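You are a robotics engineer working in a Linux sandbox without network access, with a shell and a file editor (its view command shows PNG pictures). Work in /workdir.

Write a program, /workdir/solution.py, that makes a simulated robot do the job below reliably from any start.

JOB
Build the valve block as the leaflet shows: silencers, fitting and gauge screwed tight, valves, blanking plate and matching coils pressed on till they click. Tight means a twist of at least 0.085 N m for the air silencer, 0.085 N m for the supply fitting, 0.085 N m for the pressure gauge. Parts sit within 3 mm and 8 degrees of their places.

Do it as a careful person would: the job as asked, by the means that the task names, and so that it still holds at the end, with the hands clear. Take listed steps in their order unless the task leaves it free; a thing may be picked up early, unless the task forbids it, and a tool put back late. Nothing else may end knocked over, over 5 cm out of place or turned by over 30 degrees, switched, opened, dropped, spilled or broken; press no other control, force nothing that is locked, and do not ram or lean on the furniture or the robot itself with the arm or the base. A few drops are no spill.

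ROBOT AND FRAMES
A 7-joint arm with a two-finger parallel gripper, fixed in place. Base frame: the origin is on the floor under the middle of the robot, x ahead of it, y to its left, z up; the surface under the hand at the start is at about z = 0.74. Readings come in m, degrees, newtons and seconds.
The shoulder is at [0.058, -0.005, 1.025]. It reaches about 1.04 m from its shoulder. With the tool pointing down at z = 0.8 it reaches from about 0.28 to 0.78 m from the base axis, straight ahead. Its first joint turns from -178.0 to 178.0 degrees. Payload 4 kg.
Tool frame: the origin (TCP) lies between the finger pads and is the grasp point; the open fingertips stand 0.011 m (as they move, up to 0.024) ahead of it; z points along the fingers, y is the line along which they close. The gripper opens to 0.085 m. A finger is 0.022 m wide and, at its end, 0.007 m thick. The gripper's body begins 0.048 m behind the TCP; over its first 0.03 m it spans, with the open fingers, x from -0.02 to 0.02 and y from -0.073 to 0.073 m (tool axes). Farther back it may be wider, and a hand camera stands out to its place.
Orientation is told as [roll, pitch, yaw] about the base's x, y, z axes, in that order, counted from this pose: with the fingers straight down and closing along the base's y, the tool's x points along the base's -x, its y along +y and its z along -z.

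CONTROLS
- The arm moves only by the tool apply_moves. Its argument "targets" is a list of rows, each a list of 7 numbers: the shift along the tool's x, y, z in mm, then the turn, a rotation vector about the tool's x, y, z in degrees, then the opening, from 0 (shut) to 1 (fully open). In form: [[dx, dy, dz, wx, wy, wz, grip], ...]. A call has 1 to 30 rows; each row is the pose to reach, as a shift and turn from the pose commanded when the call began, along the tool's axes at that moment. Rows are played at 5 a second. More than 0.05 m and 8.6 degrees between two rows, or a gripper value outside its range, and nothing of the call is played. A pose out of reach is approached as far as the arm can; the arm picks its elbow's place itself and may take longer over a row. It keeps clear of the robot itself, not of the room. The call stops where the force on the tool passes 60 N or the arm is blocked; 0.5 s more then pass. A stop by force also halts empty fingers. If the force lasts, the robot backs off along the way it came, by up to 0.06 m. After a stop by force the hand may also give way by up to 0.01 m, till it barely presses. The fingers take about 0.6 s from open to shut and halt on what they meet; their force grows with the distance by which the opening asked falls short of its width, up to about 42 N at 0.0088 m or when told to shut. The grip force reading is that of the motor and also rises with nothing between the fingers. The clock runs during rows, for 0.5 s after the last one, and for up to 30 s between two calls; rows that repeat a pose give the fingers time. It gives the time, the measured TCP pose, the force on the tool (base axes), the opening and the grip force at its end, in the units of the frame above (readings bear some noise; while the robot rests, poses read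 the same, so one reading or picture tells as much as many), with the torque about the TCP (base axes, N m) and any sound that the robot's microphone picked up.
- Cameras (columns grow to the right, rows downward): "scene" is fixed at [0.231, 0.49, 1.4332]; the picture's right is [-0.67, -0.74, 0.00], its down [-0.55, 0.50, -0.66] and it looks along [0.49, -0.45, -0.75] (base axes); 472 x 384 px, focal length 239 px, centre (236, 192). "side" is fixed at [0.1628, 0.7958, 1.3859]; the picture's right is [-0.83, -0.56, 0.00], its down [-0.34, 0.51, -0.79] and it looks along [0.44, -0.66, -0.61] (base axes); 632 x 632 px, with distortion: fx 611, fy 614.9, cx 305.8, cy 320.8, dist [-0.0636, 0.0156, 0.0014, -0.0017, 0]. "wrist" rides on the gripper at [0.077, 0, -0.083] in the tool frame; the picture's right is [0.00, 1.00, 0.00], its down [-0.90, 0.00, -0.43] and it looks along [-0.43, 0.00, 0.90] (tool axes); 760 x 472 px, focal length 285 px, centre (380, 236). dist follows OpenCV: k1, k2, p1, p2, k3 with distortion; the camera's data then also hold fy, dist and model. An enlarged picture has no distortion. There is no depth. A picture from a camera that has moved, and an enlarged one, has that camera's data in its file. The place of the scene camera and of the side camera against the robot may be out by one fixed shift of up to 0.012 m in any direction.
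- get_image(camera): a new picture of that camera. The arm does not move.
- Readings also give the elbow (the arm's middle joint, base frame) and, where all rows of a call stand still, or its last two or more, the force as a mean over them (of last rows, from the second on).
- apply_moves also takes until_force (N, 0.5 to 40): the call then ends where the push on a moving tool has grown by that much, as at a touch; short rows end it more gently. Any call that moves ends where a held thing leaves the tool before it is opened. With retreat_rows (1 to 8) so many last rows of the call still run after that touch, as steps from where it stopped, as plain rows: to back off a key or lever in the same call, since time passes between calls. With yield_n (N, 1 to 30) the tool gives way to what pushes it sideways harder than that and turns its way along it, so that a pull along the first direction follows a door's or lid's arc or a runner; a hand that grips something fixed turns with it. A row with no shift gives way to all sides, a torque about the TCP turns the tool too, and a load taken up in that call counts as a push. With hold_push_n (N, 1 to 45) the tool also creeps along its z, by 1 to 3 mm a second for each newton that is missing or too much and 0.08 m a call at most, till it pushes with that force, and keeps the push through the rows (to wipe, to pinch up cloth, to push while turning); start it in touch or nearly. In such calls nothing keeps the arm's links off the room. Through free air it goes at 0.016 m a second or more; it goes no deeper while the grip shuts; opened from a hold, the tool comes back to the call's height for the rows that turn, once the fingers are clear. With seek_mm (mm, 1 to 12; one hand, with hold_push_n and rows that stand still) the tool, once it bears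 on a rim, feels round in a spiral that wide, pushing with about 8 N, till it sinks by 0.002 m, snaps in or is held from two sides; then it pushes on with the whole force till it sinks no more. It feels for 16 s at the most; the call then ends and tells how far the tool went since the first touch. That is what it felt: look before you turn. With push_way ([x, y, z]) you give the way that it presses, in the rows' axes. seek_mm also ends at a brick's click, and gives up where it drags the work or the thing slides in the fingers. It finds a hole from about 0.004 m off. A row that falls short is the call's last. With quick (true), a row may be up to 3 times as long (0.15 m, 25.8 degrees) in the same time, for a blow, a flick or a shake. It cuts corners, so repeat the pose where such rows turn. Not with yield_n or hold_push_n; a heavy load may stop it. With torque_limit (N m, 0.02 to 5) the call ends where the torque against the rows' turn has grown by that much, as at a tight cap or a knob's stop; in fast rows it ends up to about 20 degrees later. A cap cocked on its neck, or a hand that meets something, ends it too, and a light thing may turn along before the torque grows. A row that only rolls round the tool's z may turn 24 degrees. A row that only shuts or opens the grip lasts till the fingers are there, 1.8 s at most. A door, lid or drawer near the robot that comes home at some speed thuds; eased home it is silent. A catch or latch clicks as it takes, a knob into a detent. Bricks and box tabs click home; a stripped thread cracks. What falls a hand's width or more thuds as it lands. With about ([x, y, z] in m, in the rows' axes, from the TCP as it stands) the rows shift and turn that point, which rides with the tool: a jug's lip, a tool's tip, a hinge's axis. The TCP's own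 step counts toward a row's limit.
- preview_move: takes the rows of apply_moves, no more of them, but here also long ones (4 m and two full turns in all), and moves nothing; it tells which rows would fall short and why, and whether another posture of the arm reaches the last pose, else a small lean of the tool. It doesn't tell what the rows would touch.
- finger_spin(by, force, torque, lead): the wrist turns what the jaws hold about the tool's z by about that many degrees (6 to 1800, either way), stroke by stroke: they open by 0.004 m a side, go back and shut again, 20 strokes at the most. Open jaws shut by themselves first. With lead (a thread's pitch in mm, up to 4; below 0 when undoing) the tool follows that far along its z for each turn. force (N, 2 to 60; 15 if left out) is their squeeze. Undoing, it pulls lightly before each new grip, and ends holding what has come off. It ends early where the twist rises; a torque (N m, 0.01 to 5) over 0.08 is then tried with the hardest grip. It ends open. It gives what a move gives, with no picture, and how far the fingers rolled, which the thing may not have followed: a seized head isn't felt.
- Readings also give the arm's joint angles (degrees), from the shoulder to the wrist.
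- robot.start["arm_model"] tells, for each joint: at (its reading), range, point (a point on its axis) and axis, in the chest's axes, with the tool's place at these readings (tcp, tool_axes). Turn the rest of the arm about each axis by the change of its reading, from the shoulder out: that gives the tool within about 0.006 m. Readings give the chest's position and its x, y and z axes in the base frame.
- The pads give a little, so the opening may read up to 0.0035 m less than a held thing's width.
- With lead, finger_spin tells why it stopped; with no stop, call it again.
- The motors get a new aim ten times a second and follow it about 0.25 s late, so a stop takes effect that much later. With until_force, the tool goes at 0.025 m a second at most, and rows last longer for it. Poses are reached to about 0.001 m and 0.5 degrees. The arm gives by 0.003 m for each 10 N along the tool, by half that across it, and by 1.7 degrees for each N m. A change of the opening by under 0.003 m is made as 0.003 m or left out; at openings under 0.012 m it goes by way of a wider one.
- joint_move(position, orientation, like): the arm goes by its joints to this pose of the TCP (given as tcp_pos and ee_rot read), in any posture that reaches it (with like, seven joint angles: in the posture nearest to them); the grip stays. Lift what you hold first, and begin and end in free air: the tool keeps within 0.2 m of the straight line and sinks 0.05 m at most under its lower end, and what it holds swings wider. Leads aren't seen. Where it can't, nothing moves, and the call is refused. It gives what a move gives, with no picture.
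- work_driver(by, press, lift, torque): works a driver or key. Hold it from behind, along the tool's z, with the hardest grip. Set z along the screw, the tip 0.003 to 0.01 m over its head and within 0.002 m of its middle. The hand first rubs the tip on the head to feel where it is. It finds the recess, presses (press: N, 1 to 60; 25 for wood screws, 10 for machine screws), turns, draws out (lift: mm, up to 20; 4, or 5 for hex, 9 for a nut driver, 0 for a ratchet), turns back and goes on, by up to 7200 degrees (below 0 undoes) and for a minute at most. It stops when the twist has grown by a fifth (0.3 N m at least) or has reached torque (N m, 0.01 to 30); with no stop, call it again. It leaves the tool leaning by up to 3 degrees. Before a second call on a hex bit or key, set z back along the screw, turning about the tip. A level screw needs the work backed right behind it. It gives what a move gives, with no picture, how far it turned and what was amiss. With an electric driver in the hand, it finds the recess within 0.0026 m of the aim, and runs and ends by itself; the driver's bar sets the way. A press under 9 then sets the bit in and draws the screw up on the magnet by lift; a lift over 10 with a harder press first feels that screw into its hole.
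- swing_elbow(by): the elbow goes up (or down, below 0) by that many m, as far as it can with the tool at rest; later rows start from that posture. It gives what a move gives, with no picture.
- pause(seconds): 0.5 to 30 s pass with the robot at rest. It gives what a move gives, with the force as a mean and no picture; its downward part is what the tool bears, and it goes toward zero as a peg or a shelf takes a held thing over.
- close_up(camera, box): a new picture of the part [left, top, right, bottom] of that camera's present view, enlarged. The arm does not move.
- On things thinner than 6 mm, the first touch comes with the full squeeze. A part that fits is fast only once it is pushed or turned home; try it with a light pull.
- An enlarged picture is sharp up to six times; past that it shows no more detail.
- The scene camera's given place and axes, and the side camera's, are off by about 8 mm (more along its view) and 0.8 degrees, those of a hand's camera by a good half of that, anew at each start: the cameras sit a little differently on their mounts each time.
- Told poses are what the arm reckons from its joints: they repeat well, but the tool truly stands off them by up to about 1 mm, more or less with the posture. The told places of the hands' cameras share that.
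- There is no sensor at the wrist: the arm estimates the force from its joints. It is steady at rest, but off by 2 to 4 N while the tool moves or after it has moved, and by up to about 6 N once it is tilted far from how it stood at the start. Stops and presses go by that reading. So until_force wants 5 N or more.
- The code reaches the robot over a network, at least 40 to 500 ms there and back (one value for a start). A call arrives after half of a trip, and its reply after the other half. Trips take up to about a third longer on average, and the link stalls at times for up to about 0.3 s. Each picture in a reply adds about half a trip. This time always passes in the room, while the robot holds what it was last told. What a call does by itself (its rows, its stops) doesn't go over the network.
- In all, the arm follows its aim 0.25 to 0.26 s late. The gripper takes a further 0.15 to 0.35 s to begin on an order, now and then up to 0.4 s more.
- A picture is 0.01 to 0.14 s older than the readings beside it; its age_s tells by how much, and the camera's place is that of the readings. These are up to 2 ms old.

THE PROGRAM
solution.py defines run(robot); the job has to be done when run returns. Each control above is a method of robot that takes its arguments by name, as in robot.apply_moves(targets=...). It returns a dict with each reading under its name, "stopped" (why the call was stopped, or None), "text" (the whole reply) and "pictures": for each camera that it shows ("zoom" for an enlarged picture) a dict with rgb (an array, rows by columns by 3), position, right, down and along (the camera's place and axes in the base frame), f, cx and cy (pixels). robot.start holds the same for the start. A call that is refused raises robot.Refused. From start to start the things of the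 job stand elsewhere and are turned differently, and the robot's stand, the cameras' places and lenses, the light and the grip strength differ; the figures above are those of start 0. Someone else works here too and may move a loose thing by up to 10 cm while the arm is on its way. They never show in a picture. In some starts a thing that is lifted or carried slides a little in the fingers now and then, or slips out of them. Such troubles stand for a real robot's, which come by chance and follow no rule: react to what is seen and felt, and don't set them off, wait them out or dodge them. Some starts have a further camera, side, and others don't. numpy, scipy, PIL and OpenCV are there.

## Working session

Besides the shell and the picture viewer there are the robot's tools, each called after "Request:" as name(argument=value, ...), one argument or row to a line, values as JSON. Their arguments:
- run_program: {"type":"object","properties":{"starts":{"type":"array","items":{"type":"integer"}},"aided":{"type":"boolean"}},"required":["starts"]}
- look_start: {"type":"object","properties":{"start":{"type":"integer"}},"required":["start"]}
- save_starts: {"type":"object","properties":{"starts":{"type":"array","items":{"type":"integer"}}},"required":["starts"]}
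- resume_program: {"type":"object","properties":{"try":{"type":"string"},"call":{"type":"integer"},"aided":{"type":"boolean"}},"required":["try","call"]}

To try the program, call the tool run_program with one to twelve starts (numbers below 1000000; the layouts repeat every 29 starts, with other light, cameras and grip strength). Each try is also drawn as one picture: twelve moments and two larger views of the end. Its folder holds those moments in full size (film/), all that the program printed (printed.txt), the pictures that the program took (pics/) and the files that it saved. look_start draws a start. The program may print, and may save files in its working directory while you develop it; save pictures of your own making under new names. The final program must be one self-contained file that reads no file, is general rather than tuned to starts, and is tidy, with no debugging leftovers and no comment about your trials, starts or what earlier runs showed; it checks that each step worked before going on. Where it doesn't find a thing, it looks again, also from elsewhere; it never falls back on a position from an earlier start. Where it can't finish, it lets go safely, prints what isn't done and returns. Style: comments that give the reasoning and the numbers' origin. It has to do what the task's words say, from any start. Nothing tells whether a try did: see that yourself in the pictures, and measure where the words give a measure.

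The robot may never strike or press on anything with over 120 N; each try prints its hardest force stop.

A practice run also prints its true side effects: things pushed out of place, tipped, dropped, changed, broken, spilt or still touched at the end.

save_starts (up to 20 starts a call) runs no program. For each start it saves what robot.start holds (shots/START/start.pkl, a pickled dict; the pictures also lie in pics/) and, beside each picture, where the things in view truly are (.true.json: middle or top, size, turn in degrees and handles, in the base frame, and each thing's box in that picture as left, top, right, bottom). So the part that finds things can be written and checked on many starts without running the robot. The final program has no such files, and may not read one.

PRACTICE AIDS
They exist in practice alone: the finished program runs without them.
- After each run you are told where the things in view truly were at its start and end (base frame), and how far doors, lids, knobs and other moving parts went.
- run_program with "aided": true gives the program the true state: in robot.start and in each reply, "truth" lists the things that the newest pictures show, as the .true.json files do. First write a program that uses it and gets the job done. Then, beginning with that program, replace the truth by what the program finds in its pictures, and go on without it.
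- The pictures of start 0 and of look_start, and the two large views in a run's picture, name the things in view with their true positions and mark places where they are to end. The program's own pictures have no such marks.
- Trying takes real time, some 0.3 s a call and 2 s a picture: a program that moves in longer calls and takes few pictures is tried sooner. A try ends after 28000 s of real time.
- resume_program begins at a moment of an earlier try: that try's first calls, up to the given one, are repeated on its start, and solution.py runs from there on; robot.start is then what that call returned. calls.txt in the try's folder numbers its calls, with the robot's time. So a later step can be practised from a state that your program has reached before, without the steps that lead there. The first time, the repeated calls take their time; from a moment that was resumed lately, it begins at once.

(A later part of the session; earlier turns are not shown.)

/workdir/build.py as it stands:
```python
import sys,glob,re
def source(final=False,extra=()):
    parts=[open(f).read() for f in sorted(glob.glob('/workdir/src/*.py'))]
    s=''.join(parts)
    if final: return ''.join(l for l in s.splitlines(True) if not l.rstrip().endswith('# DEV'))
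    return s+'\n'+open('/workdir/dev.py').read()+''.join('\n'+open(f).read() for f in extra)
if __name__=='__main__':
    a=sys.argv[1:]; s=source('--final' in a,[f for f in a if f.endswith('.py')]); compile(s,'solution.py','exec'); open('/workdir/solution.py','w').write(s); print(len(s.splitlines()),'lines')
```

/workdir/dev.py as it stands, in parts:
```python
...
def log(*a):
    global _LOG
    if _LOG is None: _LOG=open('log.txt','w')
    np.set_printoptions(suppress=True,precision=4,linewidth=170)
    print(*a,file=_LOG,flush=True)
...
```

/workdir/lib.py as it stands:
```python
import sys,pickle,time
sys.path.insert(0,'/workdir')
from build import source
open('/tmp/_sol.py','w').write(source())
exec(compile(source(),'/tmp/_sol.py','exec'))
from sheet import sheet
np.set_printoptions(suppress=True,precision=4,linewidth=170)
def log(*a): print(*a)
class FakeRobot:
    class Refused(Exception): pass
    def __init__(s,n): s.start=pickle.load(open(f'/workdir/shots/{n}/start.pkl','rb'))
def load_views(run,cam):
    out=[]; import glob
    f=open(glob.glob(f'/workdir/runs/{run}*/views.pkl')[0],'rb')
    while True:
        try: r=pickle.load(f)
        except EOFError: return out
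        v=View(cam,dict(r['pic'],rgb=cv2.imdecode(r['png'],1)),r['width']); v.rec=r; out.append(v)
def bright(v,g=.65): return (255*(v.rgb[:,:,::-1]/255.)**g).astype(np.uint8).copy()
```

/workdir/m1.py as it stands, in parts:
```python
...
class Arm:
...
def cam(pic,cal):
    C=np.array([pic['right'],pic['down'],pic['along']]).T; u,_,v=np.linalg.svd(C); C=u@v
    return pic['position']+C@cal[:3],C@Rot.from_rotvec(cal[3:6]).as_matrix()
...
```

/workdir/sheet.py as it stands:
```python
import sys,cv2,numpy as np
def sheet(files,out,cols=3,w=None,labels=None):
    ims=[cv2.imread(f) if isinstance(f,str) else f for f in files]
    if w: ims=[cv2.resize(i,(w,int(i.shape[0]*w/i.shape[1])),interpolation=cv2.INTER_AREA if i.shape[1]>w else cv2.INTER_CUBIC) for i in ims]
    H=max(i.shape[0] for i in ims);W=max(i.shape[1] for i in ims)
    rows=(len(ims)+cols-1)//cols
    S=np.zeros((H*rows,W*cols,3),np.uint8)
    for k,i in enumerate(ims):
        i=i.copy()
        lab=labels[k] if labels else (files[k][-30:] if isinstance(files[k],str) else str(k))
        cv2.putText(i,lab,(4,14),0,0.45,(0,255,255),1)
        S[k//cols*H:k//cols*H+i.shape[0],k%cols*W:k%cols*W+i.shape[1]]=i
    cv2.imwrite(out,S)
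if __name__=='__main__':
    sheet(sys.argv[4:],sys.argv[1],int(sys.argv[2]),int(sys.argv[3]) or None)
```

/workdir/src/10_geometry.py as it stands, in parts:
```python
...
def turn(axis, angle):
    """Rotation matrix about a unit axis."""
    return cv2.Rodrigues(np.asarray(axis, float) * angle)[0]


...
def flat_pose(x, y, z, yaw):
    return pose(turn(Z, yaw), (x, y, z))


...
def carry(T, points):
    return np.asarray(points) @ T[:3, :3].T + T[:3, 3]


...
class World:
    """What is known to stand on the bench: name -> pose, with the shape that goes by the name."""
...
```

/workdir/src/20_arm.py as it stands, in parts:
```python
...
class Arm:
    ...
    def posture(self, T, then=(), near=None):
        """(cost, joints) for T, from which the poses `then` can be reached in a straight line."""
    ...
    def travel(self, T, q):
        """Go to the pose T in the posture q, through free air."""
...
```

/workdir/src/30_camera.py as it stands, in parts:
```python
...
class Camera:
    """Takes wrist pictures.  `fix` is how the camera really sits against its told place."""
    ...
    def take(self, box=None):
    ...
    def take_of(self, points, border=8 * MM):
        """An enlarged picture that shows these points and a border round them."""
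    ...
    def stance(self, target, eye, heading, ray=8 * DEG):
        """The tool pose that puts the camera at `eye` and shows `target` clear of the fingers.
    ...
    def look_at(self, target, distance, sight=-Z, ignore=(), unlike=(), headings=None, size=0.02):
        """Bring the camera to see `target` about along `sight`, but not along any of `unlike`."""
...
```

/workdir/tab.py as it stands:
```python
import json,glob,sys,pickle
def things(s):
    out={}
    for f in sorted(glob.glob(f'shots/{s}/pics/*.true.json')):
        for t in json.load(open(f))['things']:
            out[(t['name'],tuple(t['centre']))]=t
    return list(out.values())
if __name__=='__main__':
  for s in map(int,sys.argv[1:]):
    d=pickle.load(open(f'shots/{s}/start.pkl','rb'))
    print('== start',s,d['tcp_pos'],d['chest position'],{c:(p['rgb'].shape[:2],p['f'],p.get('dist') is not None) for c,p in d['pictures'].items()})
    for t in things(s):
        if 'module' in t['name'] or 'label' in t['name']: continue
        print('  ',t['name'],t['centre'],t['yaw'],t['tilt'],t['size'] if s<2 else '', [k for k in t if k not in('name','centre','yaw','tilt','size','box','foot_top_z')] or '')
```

```bash
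cd /workdir && python3 tab.py 0 1 3 && cat m1.py && ls runs && cat shots/0/pics/000_wrist.true.json | head -c 1500
```

```text
== start 0 [0.4537, -0.2993, 1.0362] [-0.0, -0.0001, 1.0248] {'scene': ((384, 472), 239.3, False), 'wrist': ((472, 760), 285.1, False), 'side': ((632, 632), 611.0, True)}
   valve manifold [0.631, 0.19, 0.756] 46.0 0 [0.26, 0.093, 0.032] 
   air silencer [0.612, 0.355, 0.748] -112.0 94 [0.02, 0.017, 0.042] 
   air silencer [0.648, 0.559, 0.748] 143.0 94 [0.02, 0.017, 0.042] 
   supply fitting [0.548, 0.348, 0.749] 96.0 90 [0.021, 0.018, 0.036] 
   pressure gauge [0.566, 0.559, 0.76] -76.0 90 [0.04, 0.04, 0.052] 
   blue valve [0.743, -0.219, 0.75] -105.0 90 [0.02, 0.076, 0.065] 
   red valve [0.625, -0.168, 0.751] -139.0 102 [0.02, 0.076, 0.065] 
   yellow valve [0.862, -0.08, 0.75] 175.0 90 [0.02, 0.076, 0.065] 
   blanking plate [0.678, -0.022, 0.759] -90.0 0 [0.02, 0.076, 0.024] 
   blue solenoid coil [0.563, -0.062, 0.753] -53.0 0 [0.025, 0.025, 0.026] 
   red solenoid coil [0.536, 0.024, 0.753] 11.0 0 [0.025, 0.025, 0.026] 
   yellow solenoid coil [0.593, 0.022, 0.753] 118.0 0 [0.025, 0.025, 0.026] 
== start 1 [0.4383, -0.3218, 0.9904] [-0.0, 0.0, 1.0248] {'scene': ((384, 472), 227.0, False), 'wrist': ((472, 760), 285.1, False), 'side': ((632, 632), 586.0, True)}
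   valve manifold [0.697, 0.125, 0.756] 85.0 0 [0.26, 0.093, 0.032] 
   air silencer [0.55, 0.505, 0.748] -169.0 94 [0.02, 0.017, 0.042] 
   air silencer [0.846, 0.408, 0.748] 58.0 94 [0.02, 0.017, 0.042] 
   supply fitting [0.6, 0.272, 0.749] 7.0 90 [0.021, 0.018, 0.036] 
   pressure gauge [0.699, 0.513, 0.76] 73.0 90 [0.04, 0.04, 0.052] 
   blue valve [0.686, -0.324, 0.75] -94.0 90 [0.02, 0.076, 0.065] 
   red valve [0.571, -0.057, 0.75] 35.0 90 [0.02, 0.076, 0.065] 
   yellow valve [0.556, 0.122, 0.75] 33.0 90 [0.02, 0.076, 0.065] 
   blanking plate [0.793, -0.189, 0.752] 149.0 0 [0.02, 0.076, 0.024] 
   blue solenoid coil [0.541, -0.163, 0.753] 22.0 0 [0.025, 0.025, 0.026] 
   red solenoid coil [0.604, -0.261, 0.753] 154.0 0 [0.025, 0.025, 0.026] 
   yellow solenoid coil [0.548, -0.261, 0.753] 73.0 0 [0.025, 0.025, 0.026] 
   valve holder [0.678, -0.145, 0.747] -90.0 0 [0.184, 0.08, 0.015] 
== start 3 [0.467, -0.2775, 1.0125] [0.0, -0.0001, 1.0249] {'scene': ((384, 472), 203.3, False), 'wrist': ((472, 760), 285.1, False), 'side': ((632, 632), 547.0, True)}
   valve manifold [0.648, 0.02, 0.756] -90.0 0  
   air silencer [0.668, 0.277, 0.748] -177.0 94  
   air silencer [0.718, 0.324, 0.748] -36.0 94  
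   supply fitting [0.511, 0.227, 0.749] 165.0 90  
   pressure gauge [0.797, 0.332, 0.76] -11.0 90  
   blue valve [0.624, -0.16, 0.779] -45.0 0  
   red valve [0.545, -0.22, 0.773] -4.0 0  
   yellow valve [0.527, 0.126, 0.75] -95.0 90  
   blanking plate [0.503, -0.058, 0.752] -39.0 0  
   blue solenoid coil [0.524, -0.418, 0.753] -148.0 0  
   red solenoid coil [0.738, -0.3, 0.753] -89.0 0  
   yellow solenoid coil [0.561, 0.04, 0.753] 96.0 0  
   valve holder [0.631, -0.243, 0.747] -89.0 0  
import numpy as np, time, math, cv2, json, pickle
from scipy.spatial.transform import Rotation as Rot
R0=np.diag([-1.,1,-1])
def rpy2R(r): return Rot.from_euler('xyz',r,degrees=True).as_matrix()@R0
def R2rpy(R): return Rot.from_matrix(R@R0.T).as_euler('xyz',degrees=True)
class Arm:
    def __init__(s,robot):
        s.r=robot; s.last=robot.start
        s.p=np.array(robot.start['tcp_pos'],float); s.R=rpy2R(robot.start['ee_rot']); s.g=1.0
    def go(s,p=None,R=None,g=None,step=0.04,astep=7.5,hold=0,**kw):
        p=s.p if p is None else np.array(p,float); R=s.R if R is None else R; g=s.g if g is None else g
        rv=Rot.from_matrix(s.R.T@R).as_rotvec(degrees=True); d=s.R.T@(p-s.p)
        n=max(1,int(np.ceil(max(np.linalg.norm(d)/step,np.linalg.norm(rv)/astep))))
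        if n+hold>30:
            Rm=s.R@Rot.from_rotvec(rv/2,degrees=True).as_matrix()
            s.go((s.p+p)/2,Rm,g,step,astep,0,**kw); return s.go(p,R,g,step,astep,hold,**kw)
        rows=[[*(d*1000*k/n),*(rv*k/n),g] for k in range(1,n+1)]
        rows+=[rows[-1]]*hold
        r=s.r.apply_moves(targets=[[float(x) for x in q] for q in rows],**kw)
        s.p,s.R,s.g,s.last=p,R,g,r
        return r
CAMP=np.array([0.077,0,-0.083]); 
def zoom_at(robot,pic,P,half,cam='wrist'):
    d=np.array(P)-pic['position']; z=d@pic['along']; u=pic['cx']+pic['f']*(d@pic['right'])/z; v=pic['cy']+pic['f']*(d@pic['down'])/z
    h=half*pic['f']/z; H,W=pic['rgb'].shape[:2]; w=h*W/H
    return robot.close_up(camera=cam,box=[int(max(0,u-w)),int(max(0,v-h)),int(min(W,u+w)),int(min(H,v+h))])['pictures']['zoom']
def look_pose(P,dist,yaw,pitch,ang=5):
    R=Rot.from_euler('z',yaw,degrees=True).as_matrix()@rpy2R([0,pitch,0])
    ray=R@np.array([-np.sin(np.radians(ang)),0,np.cos(np.radians(ang))])
    return np.array(P)-ray*dist-R@CAMP,R
from scipy.optimize import least_squares
np.set_printoptions(suppress=True,precision=4,linewidth=150)
st,log=pickle.load(open('runs/006_start14/log.pkl','rb'))
def rel(r,pic):
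    R=rpy2R(r['ee_rot']); C=np.array([pic['right'],pic['down'],pic['along']]).T
    return np.r_[R.T@(pic['position']-r['tcp_pos']),(R.T@C).T.ravel()]
A=np.array([rel(l['r'],l['zoom']) for l in log[:54]]); print(A.mean(0),A.std(0))
def cam(pic,cal):
    C=np.array([pic['right'],pic['down'],pic['along']]).T; u,_,v=np.linalg.svd(C); C=u@v
    return pic['position']+C@cal[:3],C@Rot.from_rotvec(cal[3:6]).as_matrix()
def proj(pic,cal,P):
    c,C=cam(pic,cal); d=(P-c)@C
    return d[...,:2]/d[...,2:]*pic['f']+[pic['cx']-.5,pic['cy']-.5]
def rect(pic,cal,o,ex,ey,w,h,s):
    X,Y=np.meshgrid(np.arange(-w/2,w/2,s),np.arange(-h/2,h/2,s)); uv=proj(pic,cal,np.array(o)+X[...,None]*np.array(ex)+Y[...,None]*np.array(ey)).astype(np.float32)
    return cv2.remap(pic['rgb'],uv[...,0],uv[...,1],cv2.INTER_CUBIC)
def prep(pic):
    if 'img' not in pic: pic['img']=cv2.GaussianBlur(np.sqrt(pic['rgb'].astype(np.float32)/255),(0,0),0.9)
    return pic['img']
def search(pic,uv,n,rad):
    img=prep(pic); k=np.arange(-rad-1,rad+1.01,0.5); t=n[:,::-1]*[1,-1]
    pr=0
    for o in (-1.5,0,1.5):
        q=(uv[:,None]+o*t[:,None]+k[None,:,None]*n[:,None]).astype(np.float32); pr=pr+cv2.remap(img,q[...,0],q[...,1],cv2.INTER_LINEAR,borderMode=cv2.BORDER_REPLICATE)/3
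    g=np.linalg.norm(pr[:,2:]-pr[:,:-2],axis=2); k=k[1:-1]
    i=np.clip((g*np.exp(-(k/rad)**2/2)).argmax(1),1,len(k)-2); r=np.arange(len(i))
    a,b,c=g[r,i-1],g[r,i],g[r,i+1]; off=k[i]+0.5*np.clip((a-c)/(2*(a-2*b+c)-1e-9),-1,1)
    H,W=img.shape[:2]; ok=(b>0.012)&(uv[:,0]>rad)&(uv[:,1]>rad)&(uv[:,0]<W-rad)&(uv[:,1]<H-rad)
    return off,ok
def circ(c,r,n=24):
    a=np.arange(n)*2*np.pi/n; e=np.c_[np.cos(a),np.sin(a),0*a]; return c+r*e,np.c_[-np.sin(a),np.cos(a),0*a]
def rectg(a,b,n=20):
    s=np.linspace(-.92,.92,n); o=np.ones(n); z=0*s
    return np.vstack([np.c_[a*s,b*o,z],np.c_[a*s,-b*o,z],np.c_[a*o,b*s,z],np.c_[-a*o,b*s,z]]),np.vstack([np.c_[o,z,z]]*2+[np.c_[z,o,z]]*2)
def place(L,x):
    R=Rot.from_euler('z',x[3]).as_matrix(); return np.vstack([l[0] for l in L])@R.T+x[:3],np.vstack([l[1] for l in L])@R.T
def efit(fun,x,views,rads,calf,verbose=True,reg=None):
    for rad in rads:
        obs=[]
        for j,(key,pic) in enumerate(views):
            P,T=fun(x,key,pic); uv=proj(pic,calf(x,j),P); t=proj(pic,calf(x,j),P+1e-4*T)-uv; t/=np.linalg.norm(t,axis=1)[:,None]+1e-12; n=t[:,::-1]*[1,-1]
            sc=pic['f']/np.linalg.norm(P.mean(0)-pic['position'])/1000
            off,ok=search(pic,uv,n,max(2,rad*sc)); obs.append((uv+off[:,None]*n,n,ok,sc))
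        def res(x):
            return np.concatenate([(((proj(pic,calf(x,j),fun(x,key,pic)[0])-o[0])*o[1]).sum(1)/o[3])[o[2]] for j,((key,pic),o) in enumerate(zip(views,obs))]+([reg(x)] if reg else []))
        s=least_squares(res,x,loss='cauchy',f_scale=rad/4,x_scale=1e-3,max_nfev=8); x=s.x
    if verbose: print('median res mm',np.median(np.abs(s.fun)),len(s.fun))
    return x
002_start1
004_start0
005_start14
006_start14
007_start14
007_start26
{"time_s": 0.0, "things": [{"name": "valve manifold", "centre": [0.631, 0.19, 0.756], "size": [0.26, 0.093, 0.032], "yaw": 46.0, "tilt": 0, "foot_top_z": [0.74, 0.772], "box": [627, 202, 760, 348]}, {"name": "air silencer", "centre": [0.612, 0.355, 0.748], "size": [0.02, 0.017, 0.042], "yaw": -112.0, "tilt": 94, "foot_top_z": [0.739, 0.758]}, {"name": "air silencer", "centre": [0.648, 0.559, 0.748], "size": [0.02, 0.017, 0.042], "yaw": 143.0, "tilt": 94, "foot_top_z": [0.739, 0.758]}, {"name": "supply fitting", "centre": [0.548, 0.348, 0.749], "size": [0.021, 0.018, 0.036], "yaw": 96.0, "tilt": 90, "foot_top_z": [0.74, 0.758]}, {"name": "pressure gauge", "centre": [0.566, 0.559, 0.76], "size": [0.04, 0.04, 0.052], "yaw": -76.0, "tilt": 90, "foot_top_z": [0.74, 0.78]}, {"name": "blue valve", "centre": [0.743, -0.219, 0.75], "size": [0.02, 0.076, 0.065], "yaw": -105.0, "tilt": 90, "foot_top_z": [0.74, 0.76], "box": [410, 313, 449, 355]}, {"name": "red valve", "centre": [0.625, -0.168, 0.751], "size": [0.02, 0.076, 0.065], "yaw": -139.0, "tilt": 102, "foot_top_z": [0.734, 0.768], "box": [444, 252, 499, 304]}, {"name": "yellow valve", "centre": [0.862, -0.08, 0.75], "size": [0.02, 0.076, 0.065], "yaw": 175.0, "tilt": 90, "foot_top_z": [0.74, 0.76], "box": [475, 369, 518, 396]}, {"name": "blanking plate", "centre": [0.678, -0.022, 0.759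], "size": [0.02, 0.076, 0.024], "yaw": -90.0, "tilt": 0, "foot_top_z": [0.747, 0.771], "box": [546, 287, 572, 329]}, {"name": "blue solenoid coil"
```

View /workdir/start0/pics/000_side.png

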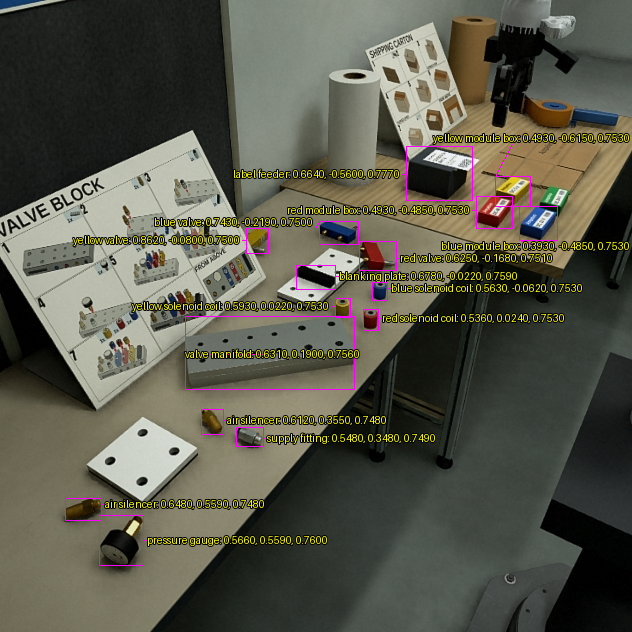

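```bash
cd /workdir && cat > ex4.py <<'EOF'
def run(robot):
    world=World(); arm=Arm(robot,world); cam=Camera(arm)
    truth={}
    def note(r):
        for t in r.get('truth',[]) or []: truth[(t['name'],tuple(t['centre']))]=t
    note(robot.start)
    world.fences.append((box('black',(-2000,2000),(-2000,2000),(0,270)),flat_pose(0,0,BENCH_Z,0)))
    for az in (-22,15,52):
        d=np.array([math.cos(az*DEG),math.sin(az*DEG),0])
        T=cam.stance(d*0.66+Z*BENCH_Z,d*0.45+Z*1.33,az*DEG)
        arm.travel(T,arm.posture(T)[1])
        cam.take()
        for top in (0,110):
            for left in (0,228,456):
                cam.take([left,top,left+304,top+189])
    for c in robot.start['pictures']:
        note(robot.get_image(camera=c))
    ts={}
    for t in truth.values():
        if 'module' in t['name'] or 'label' in t['name']: continue
        if not any(np.linalg.norm(np.array(t['centre'])-o['centre'])<0.005 for o in ts.values()): ts[len(ts)]=t
    log(ts)
    man=[t for t in ts.values() if 'manifold' in t['name']][0]
    c=np.array(man['centre']); az=math.atan2(c[1],c[0]); seen=[]
    for h in (0,100,-100,50,-50):
        try:
            s=cam.look_at(c,0.42,headings=[az+h*DEG],unlike=seen[-2:]); seen.append(s)
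            cam.take_of(carry(flat_pose(*c[:2],BENCH_Z,man['yaw']*DEG),SHAPES['manifold'].corners))
        except Trouble as e: log('trouble',e)
    ps=sorted([t for t in ts.values() if 'manifold' not in t['name'] and 'holder' not in t['name']],key=lambda t:t['centre'][1])
    for side,order in ((1,ps),(-1,ps[::-1])):
        last=None
        for t in order:
            c=np.array(t['centre']); az=math.atan2(c[1],c[0])
            try:
                if last is None or np.linalg.norm(last-c)>0.12:
                    cam.look_at(c,0.42,sight=turn(Z,az+side*60*DEG)@turn(Y,-25*DEG)@-Z,headings=[az+k*30*DEG for k in range(-3,4)]); last=c
                cam.take_of(c+0.045*np.array([X,-X,Y,-Y]))
                log('part',t['name'],c)
            except Trouble as e: log('trouble',e)
EOF
python3 build.py ex4.py
```

```text
719 lines
```

Request:
run_program(
  starts=[0,3,5,10,12,21],
  aided=true,
)

```text
start 0: the program ran to its end; ended at 164 s after 99 calls; force stops 0; side effects: none; picture: runs/008_start0/film.png
truly, at the start (base frame, m): valve manifold middle [0.631, 0.19, 0.756], turned 46.0 degrees; air silencer middle [0.612, 0.355, 0.748], turned -112.0 degrees; air silencer middle [0.648, 0.559, 0.748], turned 143.0 degrees; supply fitting middle [0.548, 0.348, 0.749], turned 96.0 degrees; pressure gauge middle [0.566, 0.559, 0.76], turned -76.0 degrees; blue valve middle [0.743, -0.219, 0.75], turned -105.0 degrees; red valve middle [0.625, -0.168, 0.751], turned -139.0 degrees; yellow valve middle [0.862, -0.08, 0.75], turned 175.0 degrees; blanking plate middle [0.678, -0.022, 0.759], turned -90.0 degrees; blue solenoid coil middle [0.563, -0.062, 0.753], turned -53.0 degrees; red solenoid coil middle [0.536, 0.024, 0.753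], turned 11.0 degrees; yellow solenoid coil middle [0.593, 0.022, 0.753], turned 118.0 degrees; red module box middle [0.493, -0.485, 0.753], turned -88.0 degrees; blue module box middle [0.393, -0.485, 0.753], turned -92.0 degrees; label feeder middle [0.664, -0.56, 0.777], turned -90.0 degrees; yellow module box middle [0.493, -0.615, 0.753], turned -94.0 degrees
truly, at the end (base frame, m): valve manifold middle [0.631, 0.19, 0.756], turned 46.0 degrees; air silencer middle [0.612, 0.355, 0.748], turned -112.0 degrees; air silencer middle [0.648, 0.559, 0.748], turned 143.0 degrees; supply fitting middle [0.548, 0.348, 0.749], turned 96.0 degrees; pressure gauge middle [0.566, 0.559, 0.76], turned -76.0 degrees; blue valve middle [0.743, -0.219, 0.75], turned -105.0 degrees; red valve middle [0.625, -0.168, 0.751], turned -139.0 degrees; yellow valve middle [0.862, -0.08, 0.75], turned 175.0 degrees; blanking plate middle [0.678, -0.022, 0.759], turned -90.0 degrees; blue solenoid coil middle [0.563, -0.062, 0.753], turned -53.0 degrees; red solenoid coil middle [0.536, 0.024, 0.753], turned 11.0 degrees; yellow solenoid coil middle [0.593, 0.022, 0.753], turned 118.0 degrees; valve holder middle [0.678, -0.045, 0.747], turned -90.0 degrees

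start 3: the program ran to its end; ended at 110 s after 94 calls; force stops 0; side effects: none; picture: runs/008_start3/film.png
truly, at the start (base frame, m): valve manifold middle [0.648, 0.02, 0.756], turned -90.0 degrees; air silencer middle [0.668, 0.277, 0.748], turned -177.0 degrees; air silencer middle [0.718, 0.324, 0.748], turned -36.0 degrees; supply fitting middle [0.511, 0.227, 0.749], turned 165.0 degrees; pressure gauge middle [0.797, 0.332, 0.76], turned -11.0 degrees; blue valve middle [0.624, -0.16, 0.779], turned -45.0 degrees; red valve middle [0.545, -0.22, 0.773], turned -4.0 degrees; yellow valve middle [0.527, 0.126, 0.75], turned -95.0 degrees; blanking plate middle [0.503, -0.058, 0.752], turned -39.0 degrees; blue solenoid coil middle [0.524, -0.418, 0.753], turned -148.0 degrees; red solenoid coil middle [0.738, -0.3, 0.753], turned -89.0 degrees; yellow solenoid coil middle [0.561, 0.04, 0.753], turned 96.0 degrees; valve holder middle [0.631, -0.243, 0.747], turned -89.0 degrees
truly, at the end (base frame, m): valve manifold middle [0.648, 0.02, 0.756], turned -90.0 degrees; air silencer middle [0.668, 0.277, 0.748], turned -177.0 degrees; air silencer middle [0.718, 0.324, 0.748], turned -36.0 degrees; supply fitting middle [0.511, 0.227, 0.749], turned 165.0 degrees; pressure gauge middle [0.797, 0.332, 0.76], turned -11.0 degrees; blue valve middle [0.624, -0.16, 0.779], turned -45.0 degrees; red valve middle [0.545, -0.22, 0.773], turned -4.0 degrees; yellow valve middle [0.527, 0.126, 0.75], turned -95.0 degrees; blanking plate middle [0.503, -0.058, 0.752], turned -39.0 degrees; blue solenoid coil middle [0.524, -0.418, 0.753], turned -148.0 degrees; red solenoid coil middle [0.738, -0.3, 0.753], turned -89.0 degrees;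 yellow solenoid coil middle [0.561, 0.04, 0.753], turned 96.0 degrees; valve holder middle [0.631, -0.243, 0.747], turned -89.0 degrees

start 5: the program ran to its end; ended at 107 s after 95 calls; force stops 0; side effects: none; picture: runs/008_start5/film.png
truly, at the start (base frame, m): valve manifold middle [0.412, 0.5, 0.756], turned -44.0 degrees; air silencer middle [0.232, 0.52, 0.748], turned 85.0 degrees; air silencer middle [0.307, 0.417, 0.748], turned -84.0 degrees; supply fitting middle [0.151, 0.753, 0.749], turned 57.0 degrees; pressure gauge middle [0.232, 0.713, 0.76], turned 153.0 degrees; blue valve middle [0.669, 0.188, 0.754], turned -64.0 degrees; red valve middle [0.576, 0.09, 0.75], turned 62.0 degrees; yellow valve middle [0.642, 0.326, 0.755], turned 63.0 degrees; blanking plate middle [0.367, 0.393, 0.752], turned -40.0 degrees; blue solenoid coil middle [0.228, 0.431, 0.753], turned 141.0 degrees; red solenoid coil middle [0.459, 0.24, 0.753], turned 144.0 degrees; yellow solenoid coil middle [0.378, 0.316, 0.753], turned -159.0 degrees; fitting holder middle [0.2, 0.638, 0.747], turned -45.0 degrees
truly, at the end (base frame, m): valve manifold middle [0.412, 0.5, 0.756], turned -44.0 degrees; air silencer middle [0.232, 0.52, 0.748], turned 85.0 degrees; air silencer middle [0.307, 0.417, 0.748], turned -84.0 degrees; supply fitting middle [0.151, 0.753, 0.749], turned 57.0 degrees; pressure gauge middle [0.232, 0.713, 0.76], turned 153.0 degrees; blue valve middle [0.669, 0.188, 0.754], turned -64.0 degrees; red valve middle [0.576, 0.09, 0.75], turned 62.0 degrees; yellow valve middle [0.642, 0.326, 0.755], turned 63.0 degrees; blanking plate middle [0.367, 0.393, 0.752], turned -40.0 degrees; blue solenoid coil middle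 [0.228, 0.431, 0.753], turned 141.0 degrees; red solenoid coil middle [0.459, 0.24, 0.753], turned 144.0 degrees; yellow solenoid coil middle [0.378, 0.316, 0.753], turned -159.0 degrees; valve holder middle [0.6, 0.273, 0.747], turned -36.0 degrees

start 10: the program ran to its end; ended at 116 s after 94 calls; force stops 0; side effects: none; picture: runs/008_start10/film.png
truly, at the start (base frame, m): valve manifold middle [0.734, 0.058, 0.756], turned -89.0 degrees; air silencer middle [0.632, 0.075, 0.748], turned -155.0 degrees; air silencer middle [0.587, 0.317, 0.748], turned 144.0 degrees; supply fitting middle [0.574, 0.082, 0.749], turned 91.0 degrees; pressure gauge middle [0.644, -0.018, 0.76], turned -81.0 degrees; blue valve middle [0.604, -0.323, 0.75], turned -156.0 degrees; red valve middle [0.725, -0.297, 0.757], turned -89.0 degrees; yellow valve middle [0.59, 0.184, 0.75], turned 78.0 degrees; blanking plate middle [0.872, -0.304, 0.752], turned 51.0 degrees; blue solenoid coil middle [0.576, -0.092, 0.753], turned 34.0 degrees; red solenoid coil middle [0.595, -0.235, 0.753], turned -115.0 degrees; yellow solenoid coil middle [0.584, -0.168, 0.753], turned -151.0 degrees; valve holder middle [0.728, -0.195, 0.747], turned -90.0 degrees
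truly, at the end (base frame, m): valve manifold middle [0.734, 0.058, 0.756], turned -89.0 degrees; air silencer middle [0.632, 0.075, 0.748], turned -155.0 degrees; air silencer middle [0.587, 0.317, 0.748], turned 144.0 degrees; supply fitting middle [0.574, 0.082, 0.749], turned 91.0 degrees; pressure gauge middle [0.644, -0.018, 0.76], turned -81.0 degrees; blue valve middle [0.604, -0.323, 0.75], turned -156.0 degrees; red valve middle [0.725, -0.297, 0.757], turned -89.0 degrees; yellow valve middle [0.59, 0.184, 0.75], turned 78.0 degrees; blanking plate middle [0.872, -0.304, 0.752], turned 51.0 degrees; blue solenoid coil middle [0.576, -0.092, 0.753], turned 34.0 degrees; red solenoid coil middle [0.595, -0.235, 0.753], turned -115.0 degrees; yellow solenoid coil middle [0.584, -0.168, 0.753], turned -151.0 degrees; valve holder middle [0.728, -0.195, 0.747], turned -90.0 degrees

start 12: the program ran to its end; ended at 117 s after 96 calls; force stops 0; side effects: none; picture: runs/008_start12/film.png
truly, at the start (base frame, m): valve manifold middle [0.592, 0.34, 0.756], turned -91.0 degrees; air silencer middle [0.523, 0.667, 0.748], turned 162.0 degrees; air silencer middle [0.473, 0.681, 0.748], turned -7.0 degrees; supply fitting middle [0.434, 0.544, 0.749], turned -77.0 degrees; pressure gauge middle [0.485, 0.398, 0.76], turned 9.0 degrees; blue valve middle [0.42, 0.312, 0.75], turned -175.0 degrees; red valve middle [0.723, -0.066, 0.75], turned 74.0 degrees; yellow valve middle [0.659, 0.031, 0.755], turned -12.0 degrees; blanking plate middle [0.498, 0.14, 0.752], turned -176.0 degrees; blue solenoid coil middle [0.642, -0.12, 0.753], turned 69.0 degrees; red solenoid coil middle [0.496, -0.001, 0.753], turned -88.0 degrees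; yellow solenoid coil middle [0.409, -0.028, 0.753], turned -52.0 degrees
truly, at the end (base frame, m): valve manifold middle [0.592, 0.34, 0.756], turned -91.0 degrees; air silencer middle [0.523, 0.667, 0.748], turned 162.0 degrees; air silencer middle [0.473, 0.681, 0.748], turned -7.0 degrees; supply fitting middle [0.434, 0.544, 0.749], turned -77.0 degrees; pressure gauge middle [0.485, 0.398, 0.76], turned 9.0 degrees; blue valve middle [0.42, 0.312, 0.75], turned -175.0 degrees; red valve middle [0.723, -0.066, 0.75], turned 74.0 degrees; yellow valve middle [0.659, 0.031, 0.755], turned -12.0 degrees; blanking plate middle [0.498, 0.14, 0.752], turned -176.0 degrees; blue solenoid coil middle [0.642, -0.12, 0.753], turned 69.0 degrees; red solenoid coil middle [0.496, -0.001, 0.753], turned -88.0 degrees; yellow solenoid coil middle [0.409, -0.028, 0.753], turned -52.0 degrees; valve holder middle [0.6, 0.047, 0.747], turned -99.0 degrees; valve block leaflet middle [0.774, 0.344, 0.873], turned -90.0 degrees

start 21: the program ran to its end; ended at 165 s after 107 calls; force stops 0; side effects: none; picture: runs/008_start21/film.png
truly, at the start (base frame, m): valve manifold middle [0.62, 0.18, 0.756], turned -95.0 degrees; air silencer middle [0.64, 0.543, 0.748], turned 80.0 degrees; air silencer middle [0.476, 0.349, 0.748], turned 147.0 degrees; supply fitting middle [0.445, 0.181, 0.749], turned -33.0 degrees; pressure gauge middle [0.762, 0.43, 0.76], turned 106.0 degrees; blue valve middle [0.553, -0.246, 0.75], turned -24.0 degrees; red valve middle [0.76, -0.16, 0.75], turned -153.0 degrees; yellow valve middle [0.59, 0.028, 0.763], turned -77.0 degrees; blanking plate middle [0.478, -0.133, 0.752], turned -173.0 degrees; blue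 solenoid coil middle [0.529, 0.245, 0.753], turned -158.0 degrees; red solenoid coil middle [0.522, 0.142, 0.753], turned 104.0 degrees; yellow solenoid coil middle [0.529, -0.139, 0.753], turned -7.0 degrees; valve holder middle [0.628, -0.095, 0.747], turned -90.0 degrees; valve block leaflet middle [0.804, 0.162, 0.873], turned -89.0 degrees
truly, at the end (base frame, m): valve manifold middle [0.62, 0.18, 0.756], turned -95.0 degrees; air silencer middle [0.64, 0.543, 0.748], turned 80.0 degrees; air silencer middle [0.476, 0.349, 0.748], turned 147.0 degrees; supply fitting middle [0.445, 0.181, 0.749], turned -33.0 degrees; pressure gauge middle [0.762, 0.43, 0.76], turned 106.0 degrees; blue valve middle [0.553, -0.246, 0.75], turned -24.0 degrees; red valve middle [0.76, -0.16, 0.75], turned -153.0 degrees; yellow valve middle [0.59, 0.028, 0.763], turned -77.0 degrees; blanking plate middle [0.478, -0.133, 0.752], turned -173.0 degrees; blue solenoid coil middle [0.529, 0.245, 0.753], turned -158.0 degrees; red solenoid coil middle [0.522, 0.142, 0.753], turned 104.0 degrees; yellow solenoid coil middle [0.529, -0.139, 0.753], turned -7.0 degrees; valve holder middle [0.628, -0.095, 0.747], turned -90.0 degrees
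```

```bash
cd /workdir; grep -c trouble runs/008_*/log.txt; grep -v picture runs/008_start0/log.txt | cut -c1-220 | head -14; tail -1 runs/008_start0/log.txt;  grep picture runs/008_start0/log.txt | tail -1; cat > t.py <<'EOF'
from lib import *
ims=[]
for n in (0,5,10):
    r=FakeRobot(n); w=World(); a=Arm(r,w); c=Camera(a)
    V=load_views(f'008_start{n}/',c)
    ims+=[bright(V[i],.8) for i in (0,7,14)]
sheet(ims,'v/a.png',3,520)
EOF
python3 t.py
```

```text
runs/008_start0/log.txt:0
runs/008_start10/log.txt:0
runs/008_start12/log.txt:0
runs/008_start21/log.txt:0
runs/008_start3/log.txt:0
runs/008_start5/log.txt:2
  #1 t=3.6 joint_move   p=[0.4316, -0.2517, 1.0983] r=[-8.1, -4.0, 52.3] F=[0.2, -2.9, 0.9] w=85.1 gf=0.1 err[-0.5 -0.2  0. ] q=[-26, 12, 15, 84, -8, 76, -87] 
  #2 t=7.1 joint_move   p=[0.4103, -0.2044, 1.1599] r=[-15.4, 9.6, 103.5] F=[2.1, -1.6, -1.2] w=85.1 gf=0.0 err[-0.1 -0.2 -0.1] q=[-25, 0, 9, 89, -5, 74, -40] 
  #3 t=10.6 joint_move   p=[0.3891, -0.1569, 1.2224] r=[0.0, 27.4, 158.0] F=[0.4, -1.6, -0.6] w=85.1 gf=0.1 err[0.1 0.2 0.3] q=[-26, -12, 1, 91, -2, 74, 6] 
  #11 t=17.6 joint_move   p=[0.397, -0.0242, 1.2223] r=[-0.1, 27.4, 176.4] F=[0.1, -4.0, 1.1] w=85.1 gf=0.0 err[-0.   0.1  0.1] q=[-4, -15, 1, 93, 0, 75, 1] 
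  #12 t=19.7 joint_move   p=[0.4052, 0.1087, 1.2218] r=[0.1, 27.6, -164.8] F=[0.0, -2.6, -2.9] w=85.1 gf=0.0 err[-0.   0.1 -0.3] q=[18, -12, 0, 91, 2, 74, -4] 
  #20 t=26.6 joint_move   p=[0.3313, 0.2199, 1.2224] r=[0.2, 27.6, -146.4] F=[-0.2, -1.6, 1.8] w=85.1 gf=0.0 err[-0.5  0.   0.2] q=[39, -14, -2, 92, 4, 74, -8] 
  #21 t=28.9 joint_move   p=[0.2586, 0.331, 1.2219] r=[0.3, 27.3, -128.1] F=[-0.3, -3.7, -0.1] w=85.1 gf=0.0 err[ 0.3  0.4 -0.2] q=[64, -9, 0, 88, 6, 74, -12] 
{0: {'name': 'valve manifold', 'centre': [0.631, 0.19, 0.756], 'size': [0.26, 0.093, 0.032], 'yaw': 46.0, 'tilt': 0, 'foot_top_z': [0.74, 0.772]}, 1: {'name': 'air silencer', 'centre': [0.612, 0.355, 0.748], 'size': [0.0
  #29 t=38.1 joint_move   p=[0.4137, 0.2505, 1.1528] r=[1.1, 17.7, -145.3] F=[0.2, -1.8, -0.7] w=85.1 gf=0.0 err[ 0.1 -0.4 -0.4] q=[37, 3, 0, 86, 2, 73, -2] 
  #30 t=40.2 joint_move   p=[0.5695, 0.1712, 1.0842] r=[-0.3, 7.8, -163.2] F=[0.6, -1.1, -0.8] w=85.1 gf=0.1 err[ 0.7 -0.1 -0.4] q=[19, 26, 0, 67, 0, 80, -1] 
  #32 t=43.9 joint_move   p=[0.5518, 0.2122, 1.0776] r=[12.3, -1.7, -114.8] F=[-0.8, -3.6, -1.7] w=85.1 gf=0.0 err[-0.5 -0.1  0.3] q=[28, 26, -2, 67, 12, 80, 34] 
  #33 t=46.9 joint_move   p=[0.5353, 0.2528, 1.0704] r=[10.8, -20.2, -66.8] F=[-0.5, -1.7, -1.4] w=85.1 gf=0.0 err[-0.4  0.1 -0.5] q=[39, 27, -2, 71, 24, 78, 70] 
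  #35 t=51.1 joint_move   p=[0.565, 0.1951, 1.0713] r=[7.9, -0.7, -132.2] F=[0.9, -0.3, 0.0] w=85.1 gf=0.0 err[ 0.5 -0.6 -0.3] q=[25, 30, 0, 61, 8, 86, 22] 
  #36 t=54.8 joint_move   p=[0.5939, 0.1384, 1.0718] r=[-6.7, -2.9, 162.1] F=[-2.2, -0.6, 2.0] w=85.1 gf=0.0 err[ 0.6 -0.2 -0.4] q=[11, 34, 1, 56, -8, 90, -28] 
part blue valve [ 0.743 -0.219  0.75 ]
  #96 picture 47 f=1703.6 real=132Traceback (most recent call last):
  File "/workdir/t.py", line 5, in <module>
    V=load_views(f'008_start{n}/',c)
  File "/workdir/lib.py", line 14, in load_views
    f=open(glob.glob(f'/workdir/runs/{run}*/views.pkl')[0],'rb')
           ~~~~~~~~~~~~~~~~~~~~~~~~~~~~~~~~~~~~~~~~~~~~^^^
IndexError: list index out of range
```

View /workdir/v/a.png

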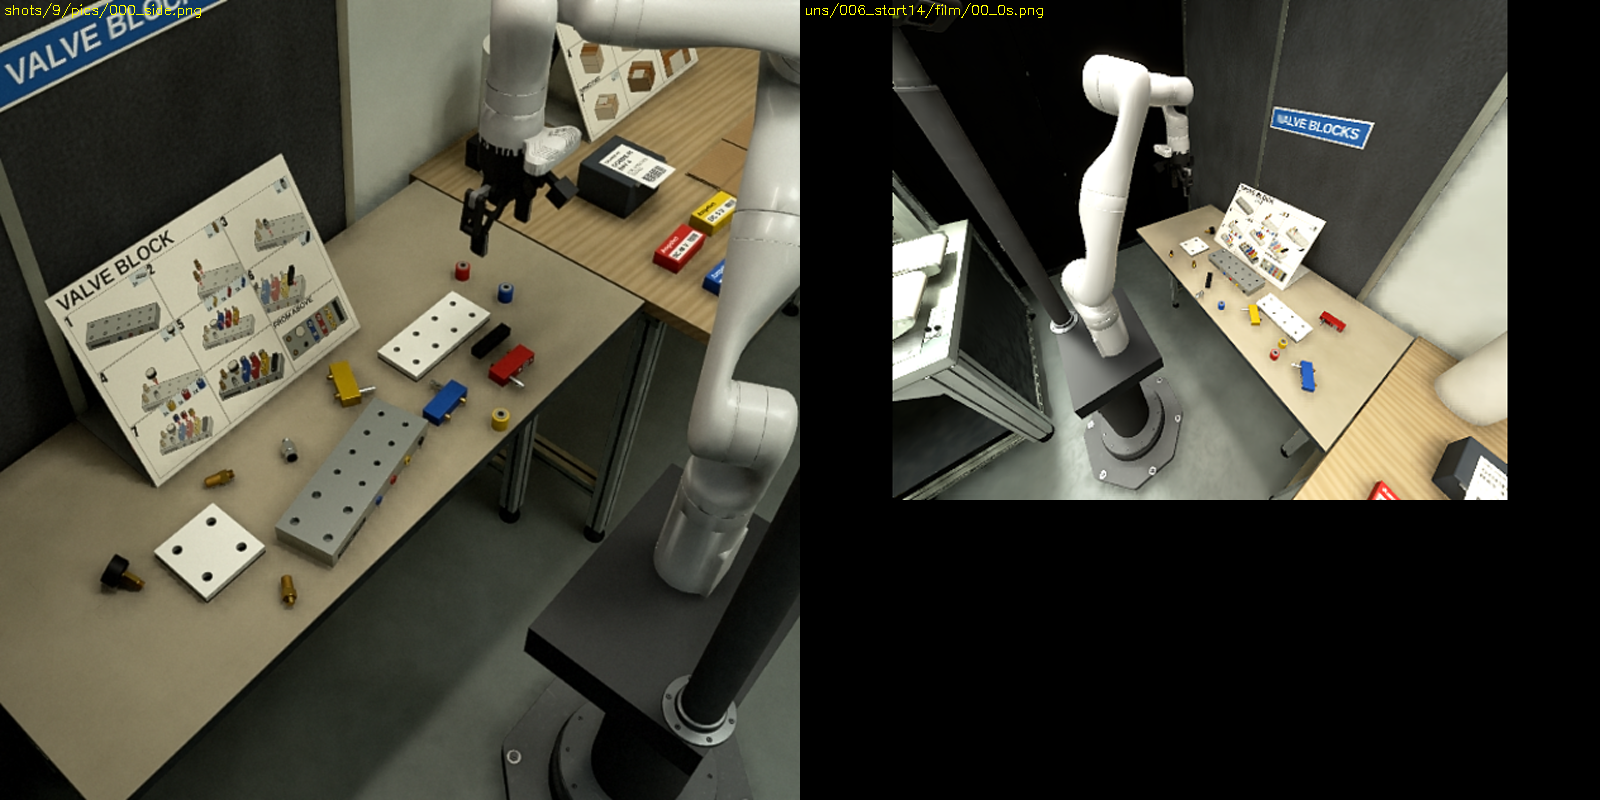

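```bash
cd /workdir && sed -i "s#runs/{run}\*/views.pkl#runs/{run}/views.pkl#" lib.py && python3 t.py; grep trouble runs/008_start5/log.txt
```

```text
trouble joint_move was refused: it found no way there; nothing moved
trouble joint_move was refused: it found no way there; nothing moved
```

View /workdir/v/a.png

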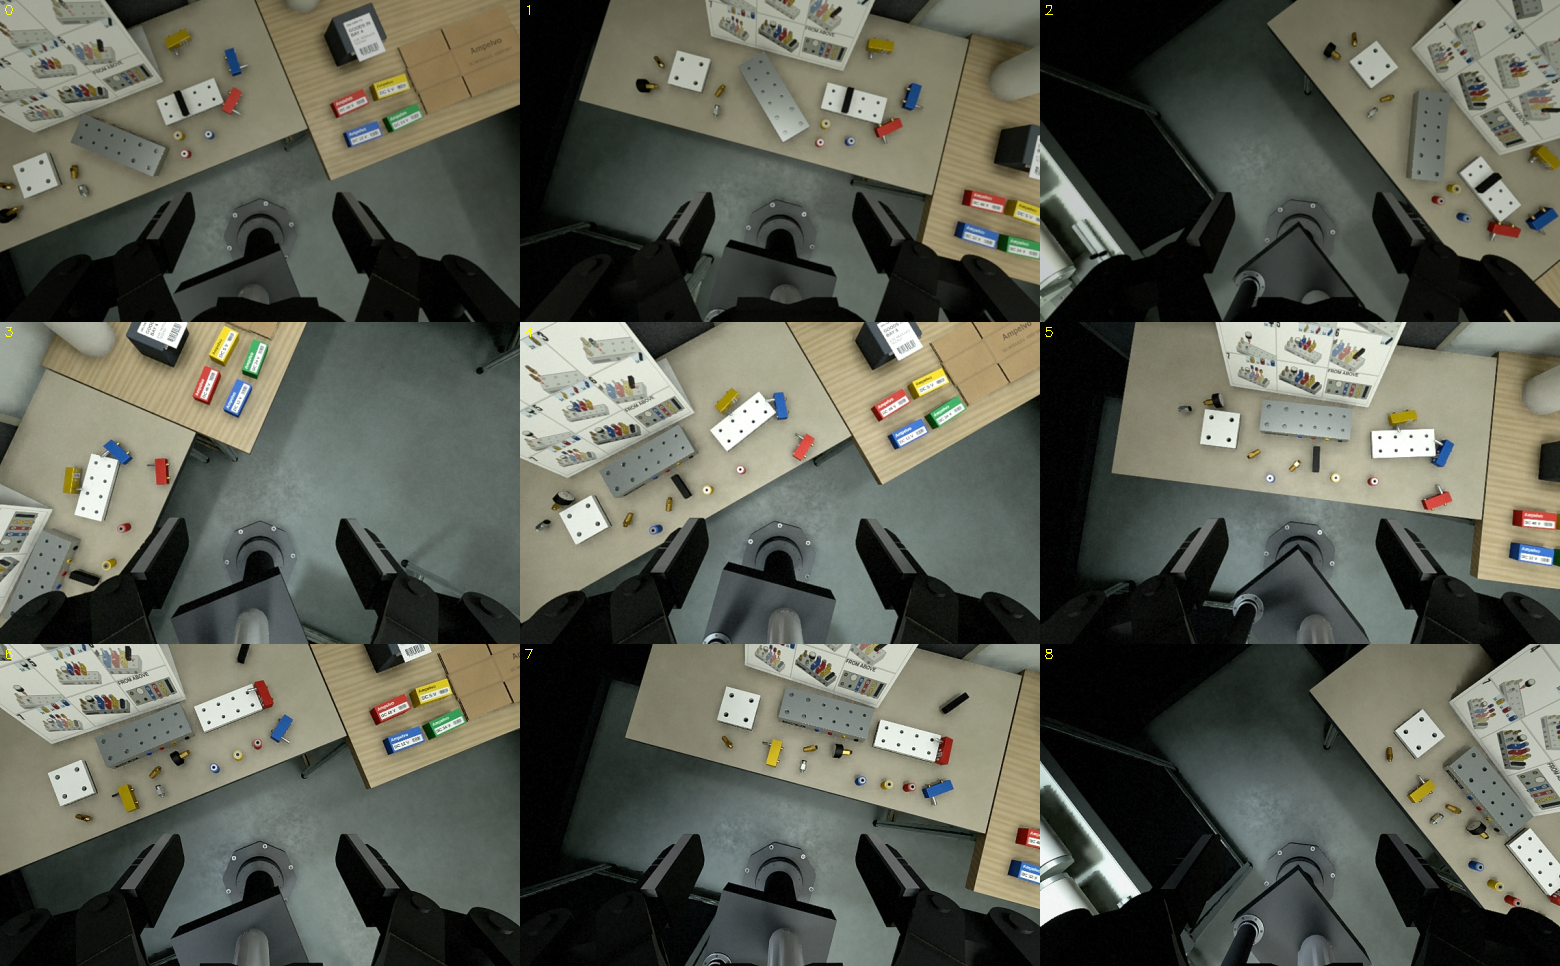

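```bash
cd /workdir && grep -B3 -A2 trouble runs/008_start5/log.txt | cut -c1-200; grep -n -i refus runs/008_start5/calls.txt | cut -c1-400; cat > t.py <<'EOF'
from lib import *
ims=[]
for n in (10,):
    r=FakeRobot(n); w=World(); a=Arm(r,w); c=Camera(a)
    V=load_views(f'008_start{n}/',c)
    ims+=[bright(V[i],.8) for i in (9,10,21,22,23,26,27,28,33,34,35,36)]
sheet(ims,'v/a.png',3,520)
EOF
python3 t.py
```

```text
  #44 t=51.8 joint_move   p=[0.3577, 0.4522, 1.0786] r=[4.9, 0.3, -106.0] F=[1.0, -1.0, 0.1] w=85.2 gf=0.0 err[-0.5 -0.2 -0.2] q=[59, 31, 0, 58, 5, 89, 15] 
  #45 t=54.6 joint_move   p=[0.2924, 0.468, 1.0723] r=[14.8, 4.7, -131.0] F=[-0.7, -3.5, 1.8] w=85.2 gf=0.1 err[-0.2 -0.1 -0.3] q=[72, 30, 0, 63, 16, 88, -25] 
  #46 t=57.4 joint_move   p=[0.2269, 0.4837, 1.0659] r=[17.1, 21.1, -153.0] F=[-1.1, -3.2, 0.4] w=85.2 gf=0.2 err[-0.2  0.  -0.4] q=[87, 30, 1, 70, 26, 86, -65] 
trouble joint_move was refused: it found no way there; nothing moved
  #47 t=59.6 joint_move   p=[0.3212, 0.3292, 1.068] r=[6.0, 9.8, 171.3] F=[-1.4, 1.1, 0.1] w=85.2 gf=0.1 err[-0.1 -0.2  0.6] q=[59, 16, 0, 84, 12, 82, -71] 
  #48 t=62.0 joint_move   p=[0.4164, 0.1741, 1.0691] r=[-4.1, -1.6, 136.9] F=[-1.3, 0.7, 0.8] w=85.2 gf=0.0 err[ 0.1 -0.2 -0.1] q=[25, 10, 2, 92, -4, 76, -66] 
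--
  #68 picture 35 f=1703.6 real=80
part supply fitting [0.151 0.753 0.749]
  #69 t=82.8 joint_move   p=[0.1255, 0.6146, 1.0794] r=[-1.8, 11.3, -130.5] F=[-0.3, -2.0, 2.0] w=85.2 gf=0.0 err[-0.3  0.1  0.1] q=[85, 36, -3, 50, 7, 83, -38] 
trouble joint_move was refused: it found no way there; nothing moved
  #70 t=85.6 joint_move   p=[0.1304, 0.6244, 1.0756] r=[12.9, 10.3, -88.7] F=[-0.5, -1.9, -0.1] w=85.2 gf=0.2 err[0.1 0.1 0.4] q=[89, 37, -1, 50, 14, 82, 0] 
  #71 t=88.3 joint_move   p=[0.1342, 0.6335, 1.0703] r=[22.1, -3.8, -49.7] F=[0.8, -0.9, 1.9] w=85.2 gf=0.1 err[-0.6 -0.1 -0.2] q=[92, 38, -2, 52, 21, 80, 36] 
```

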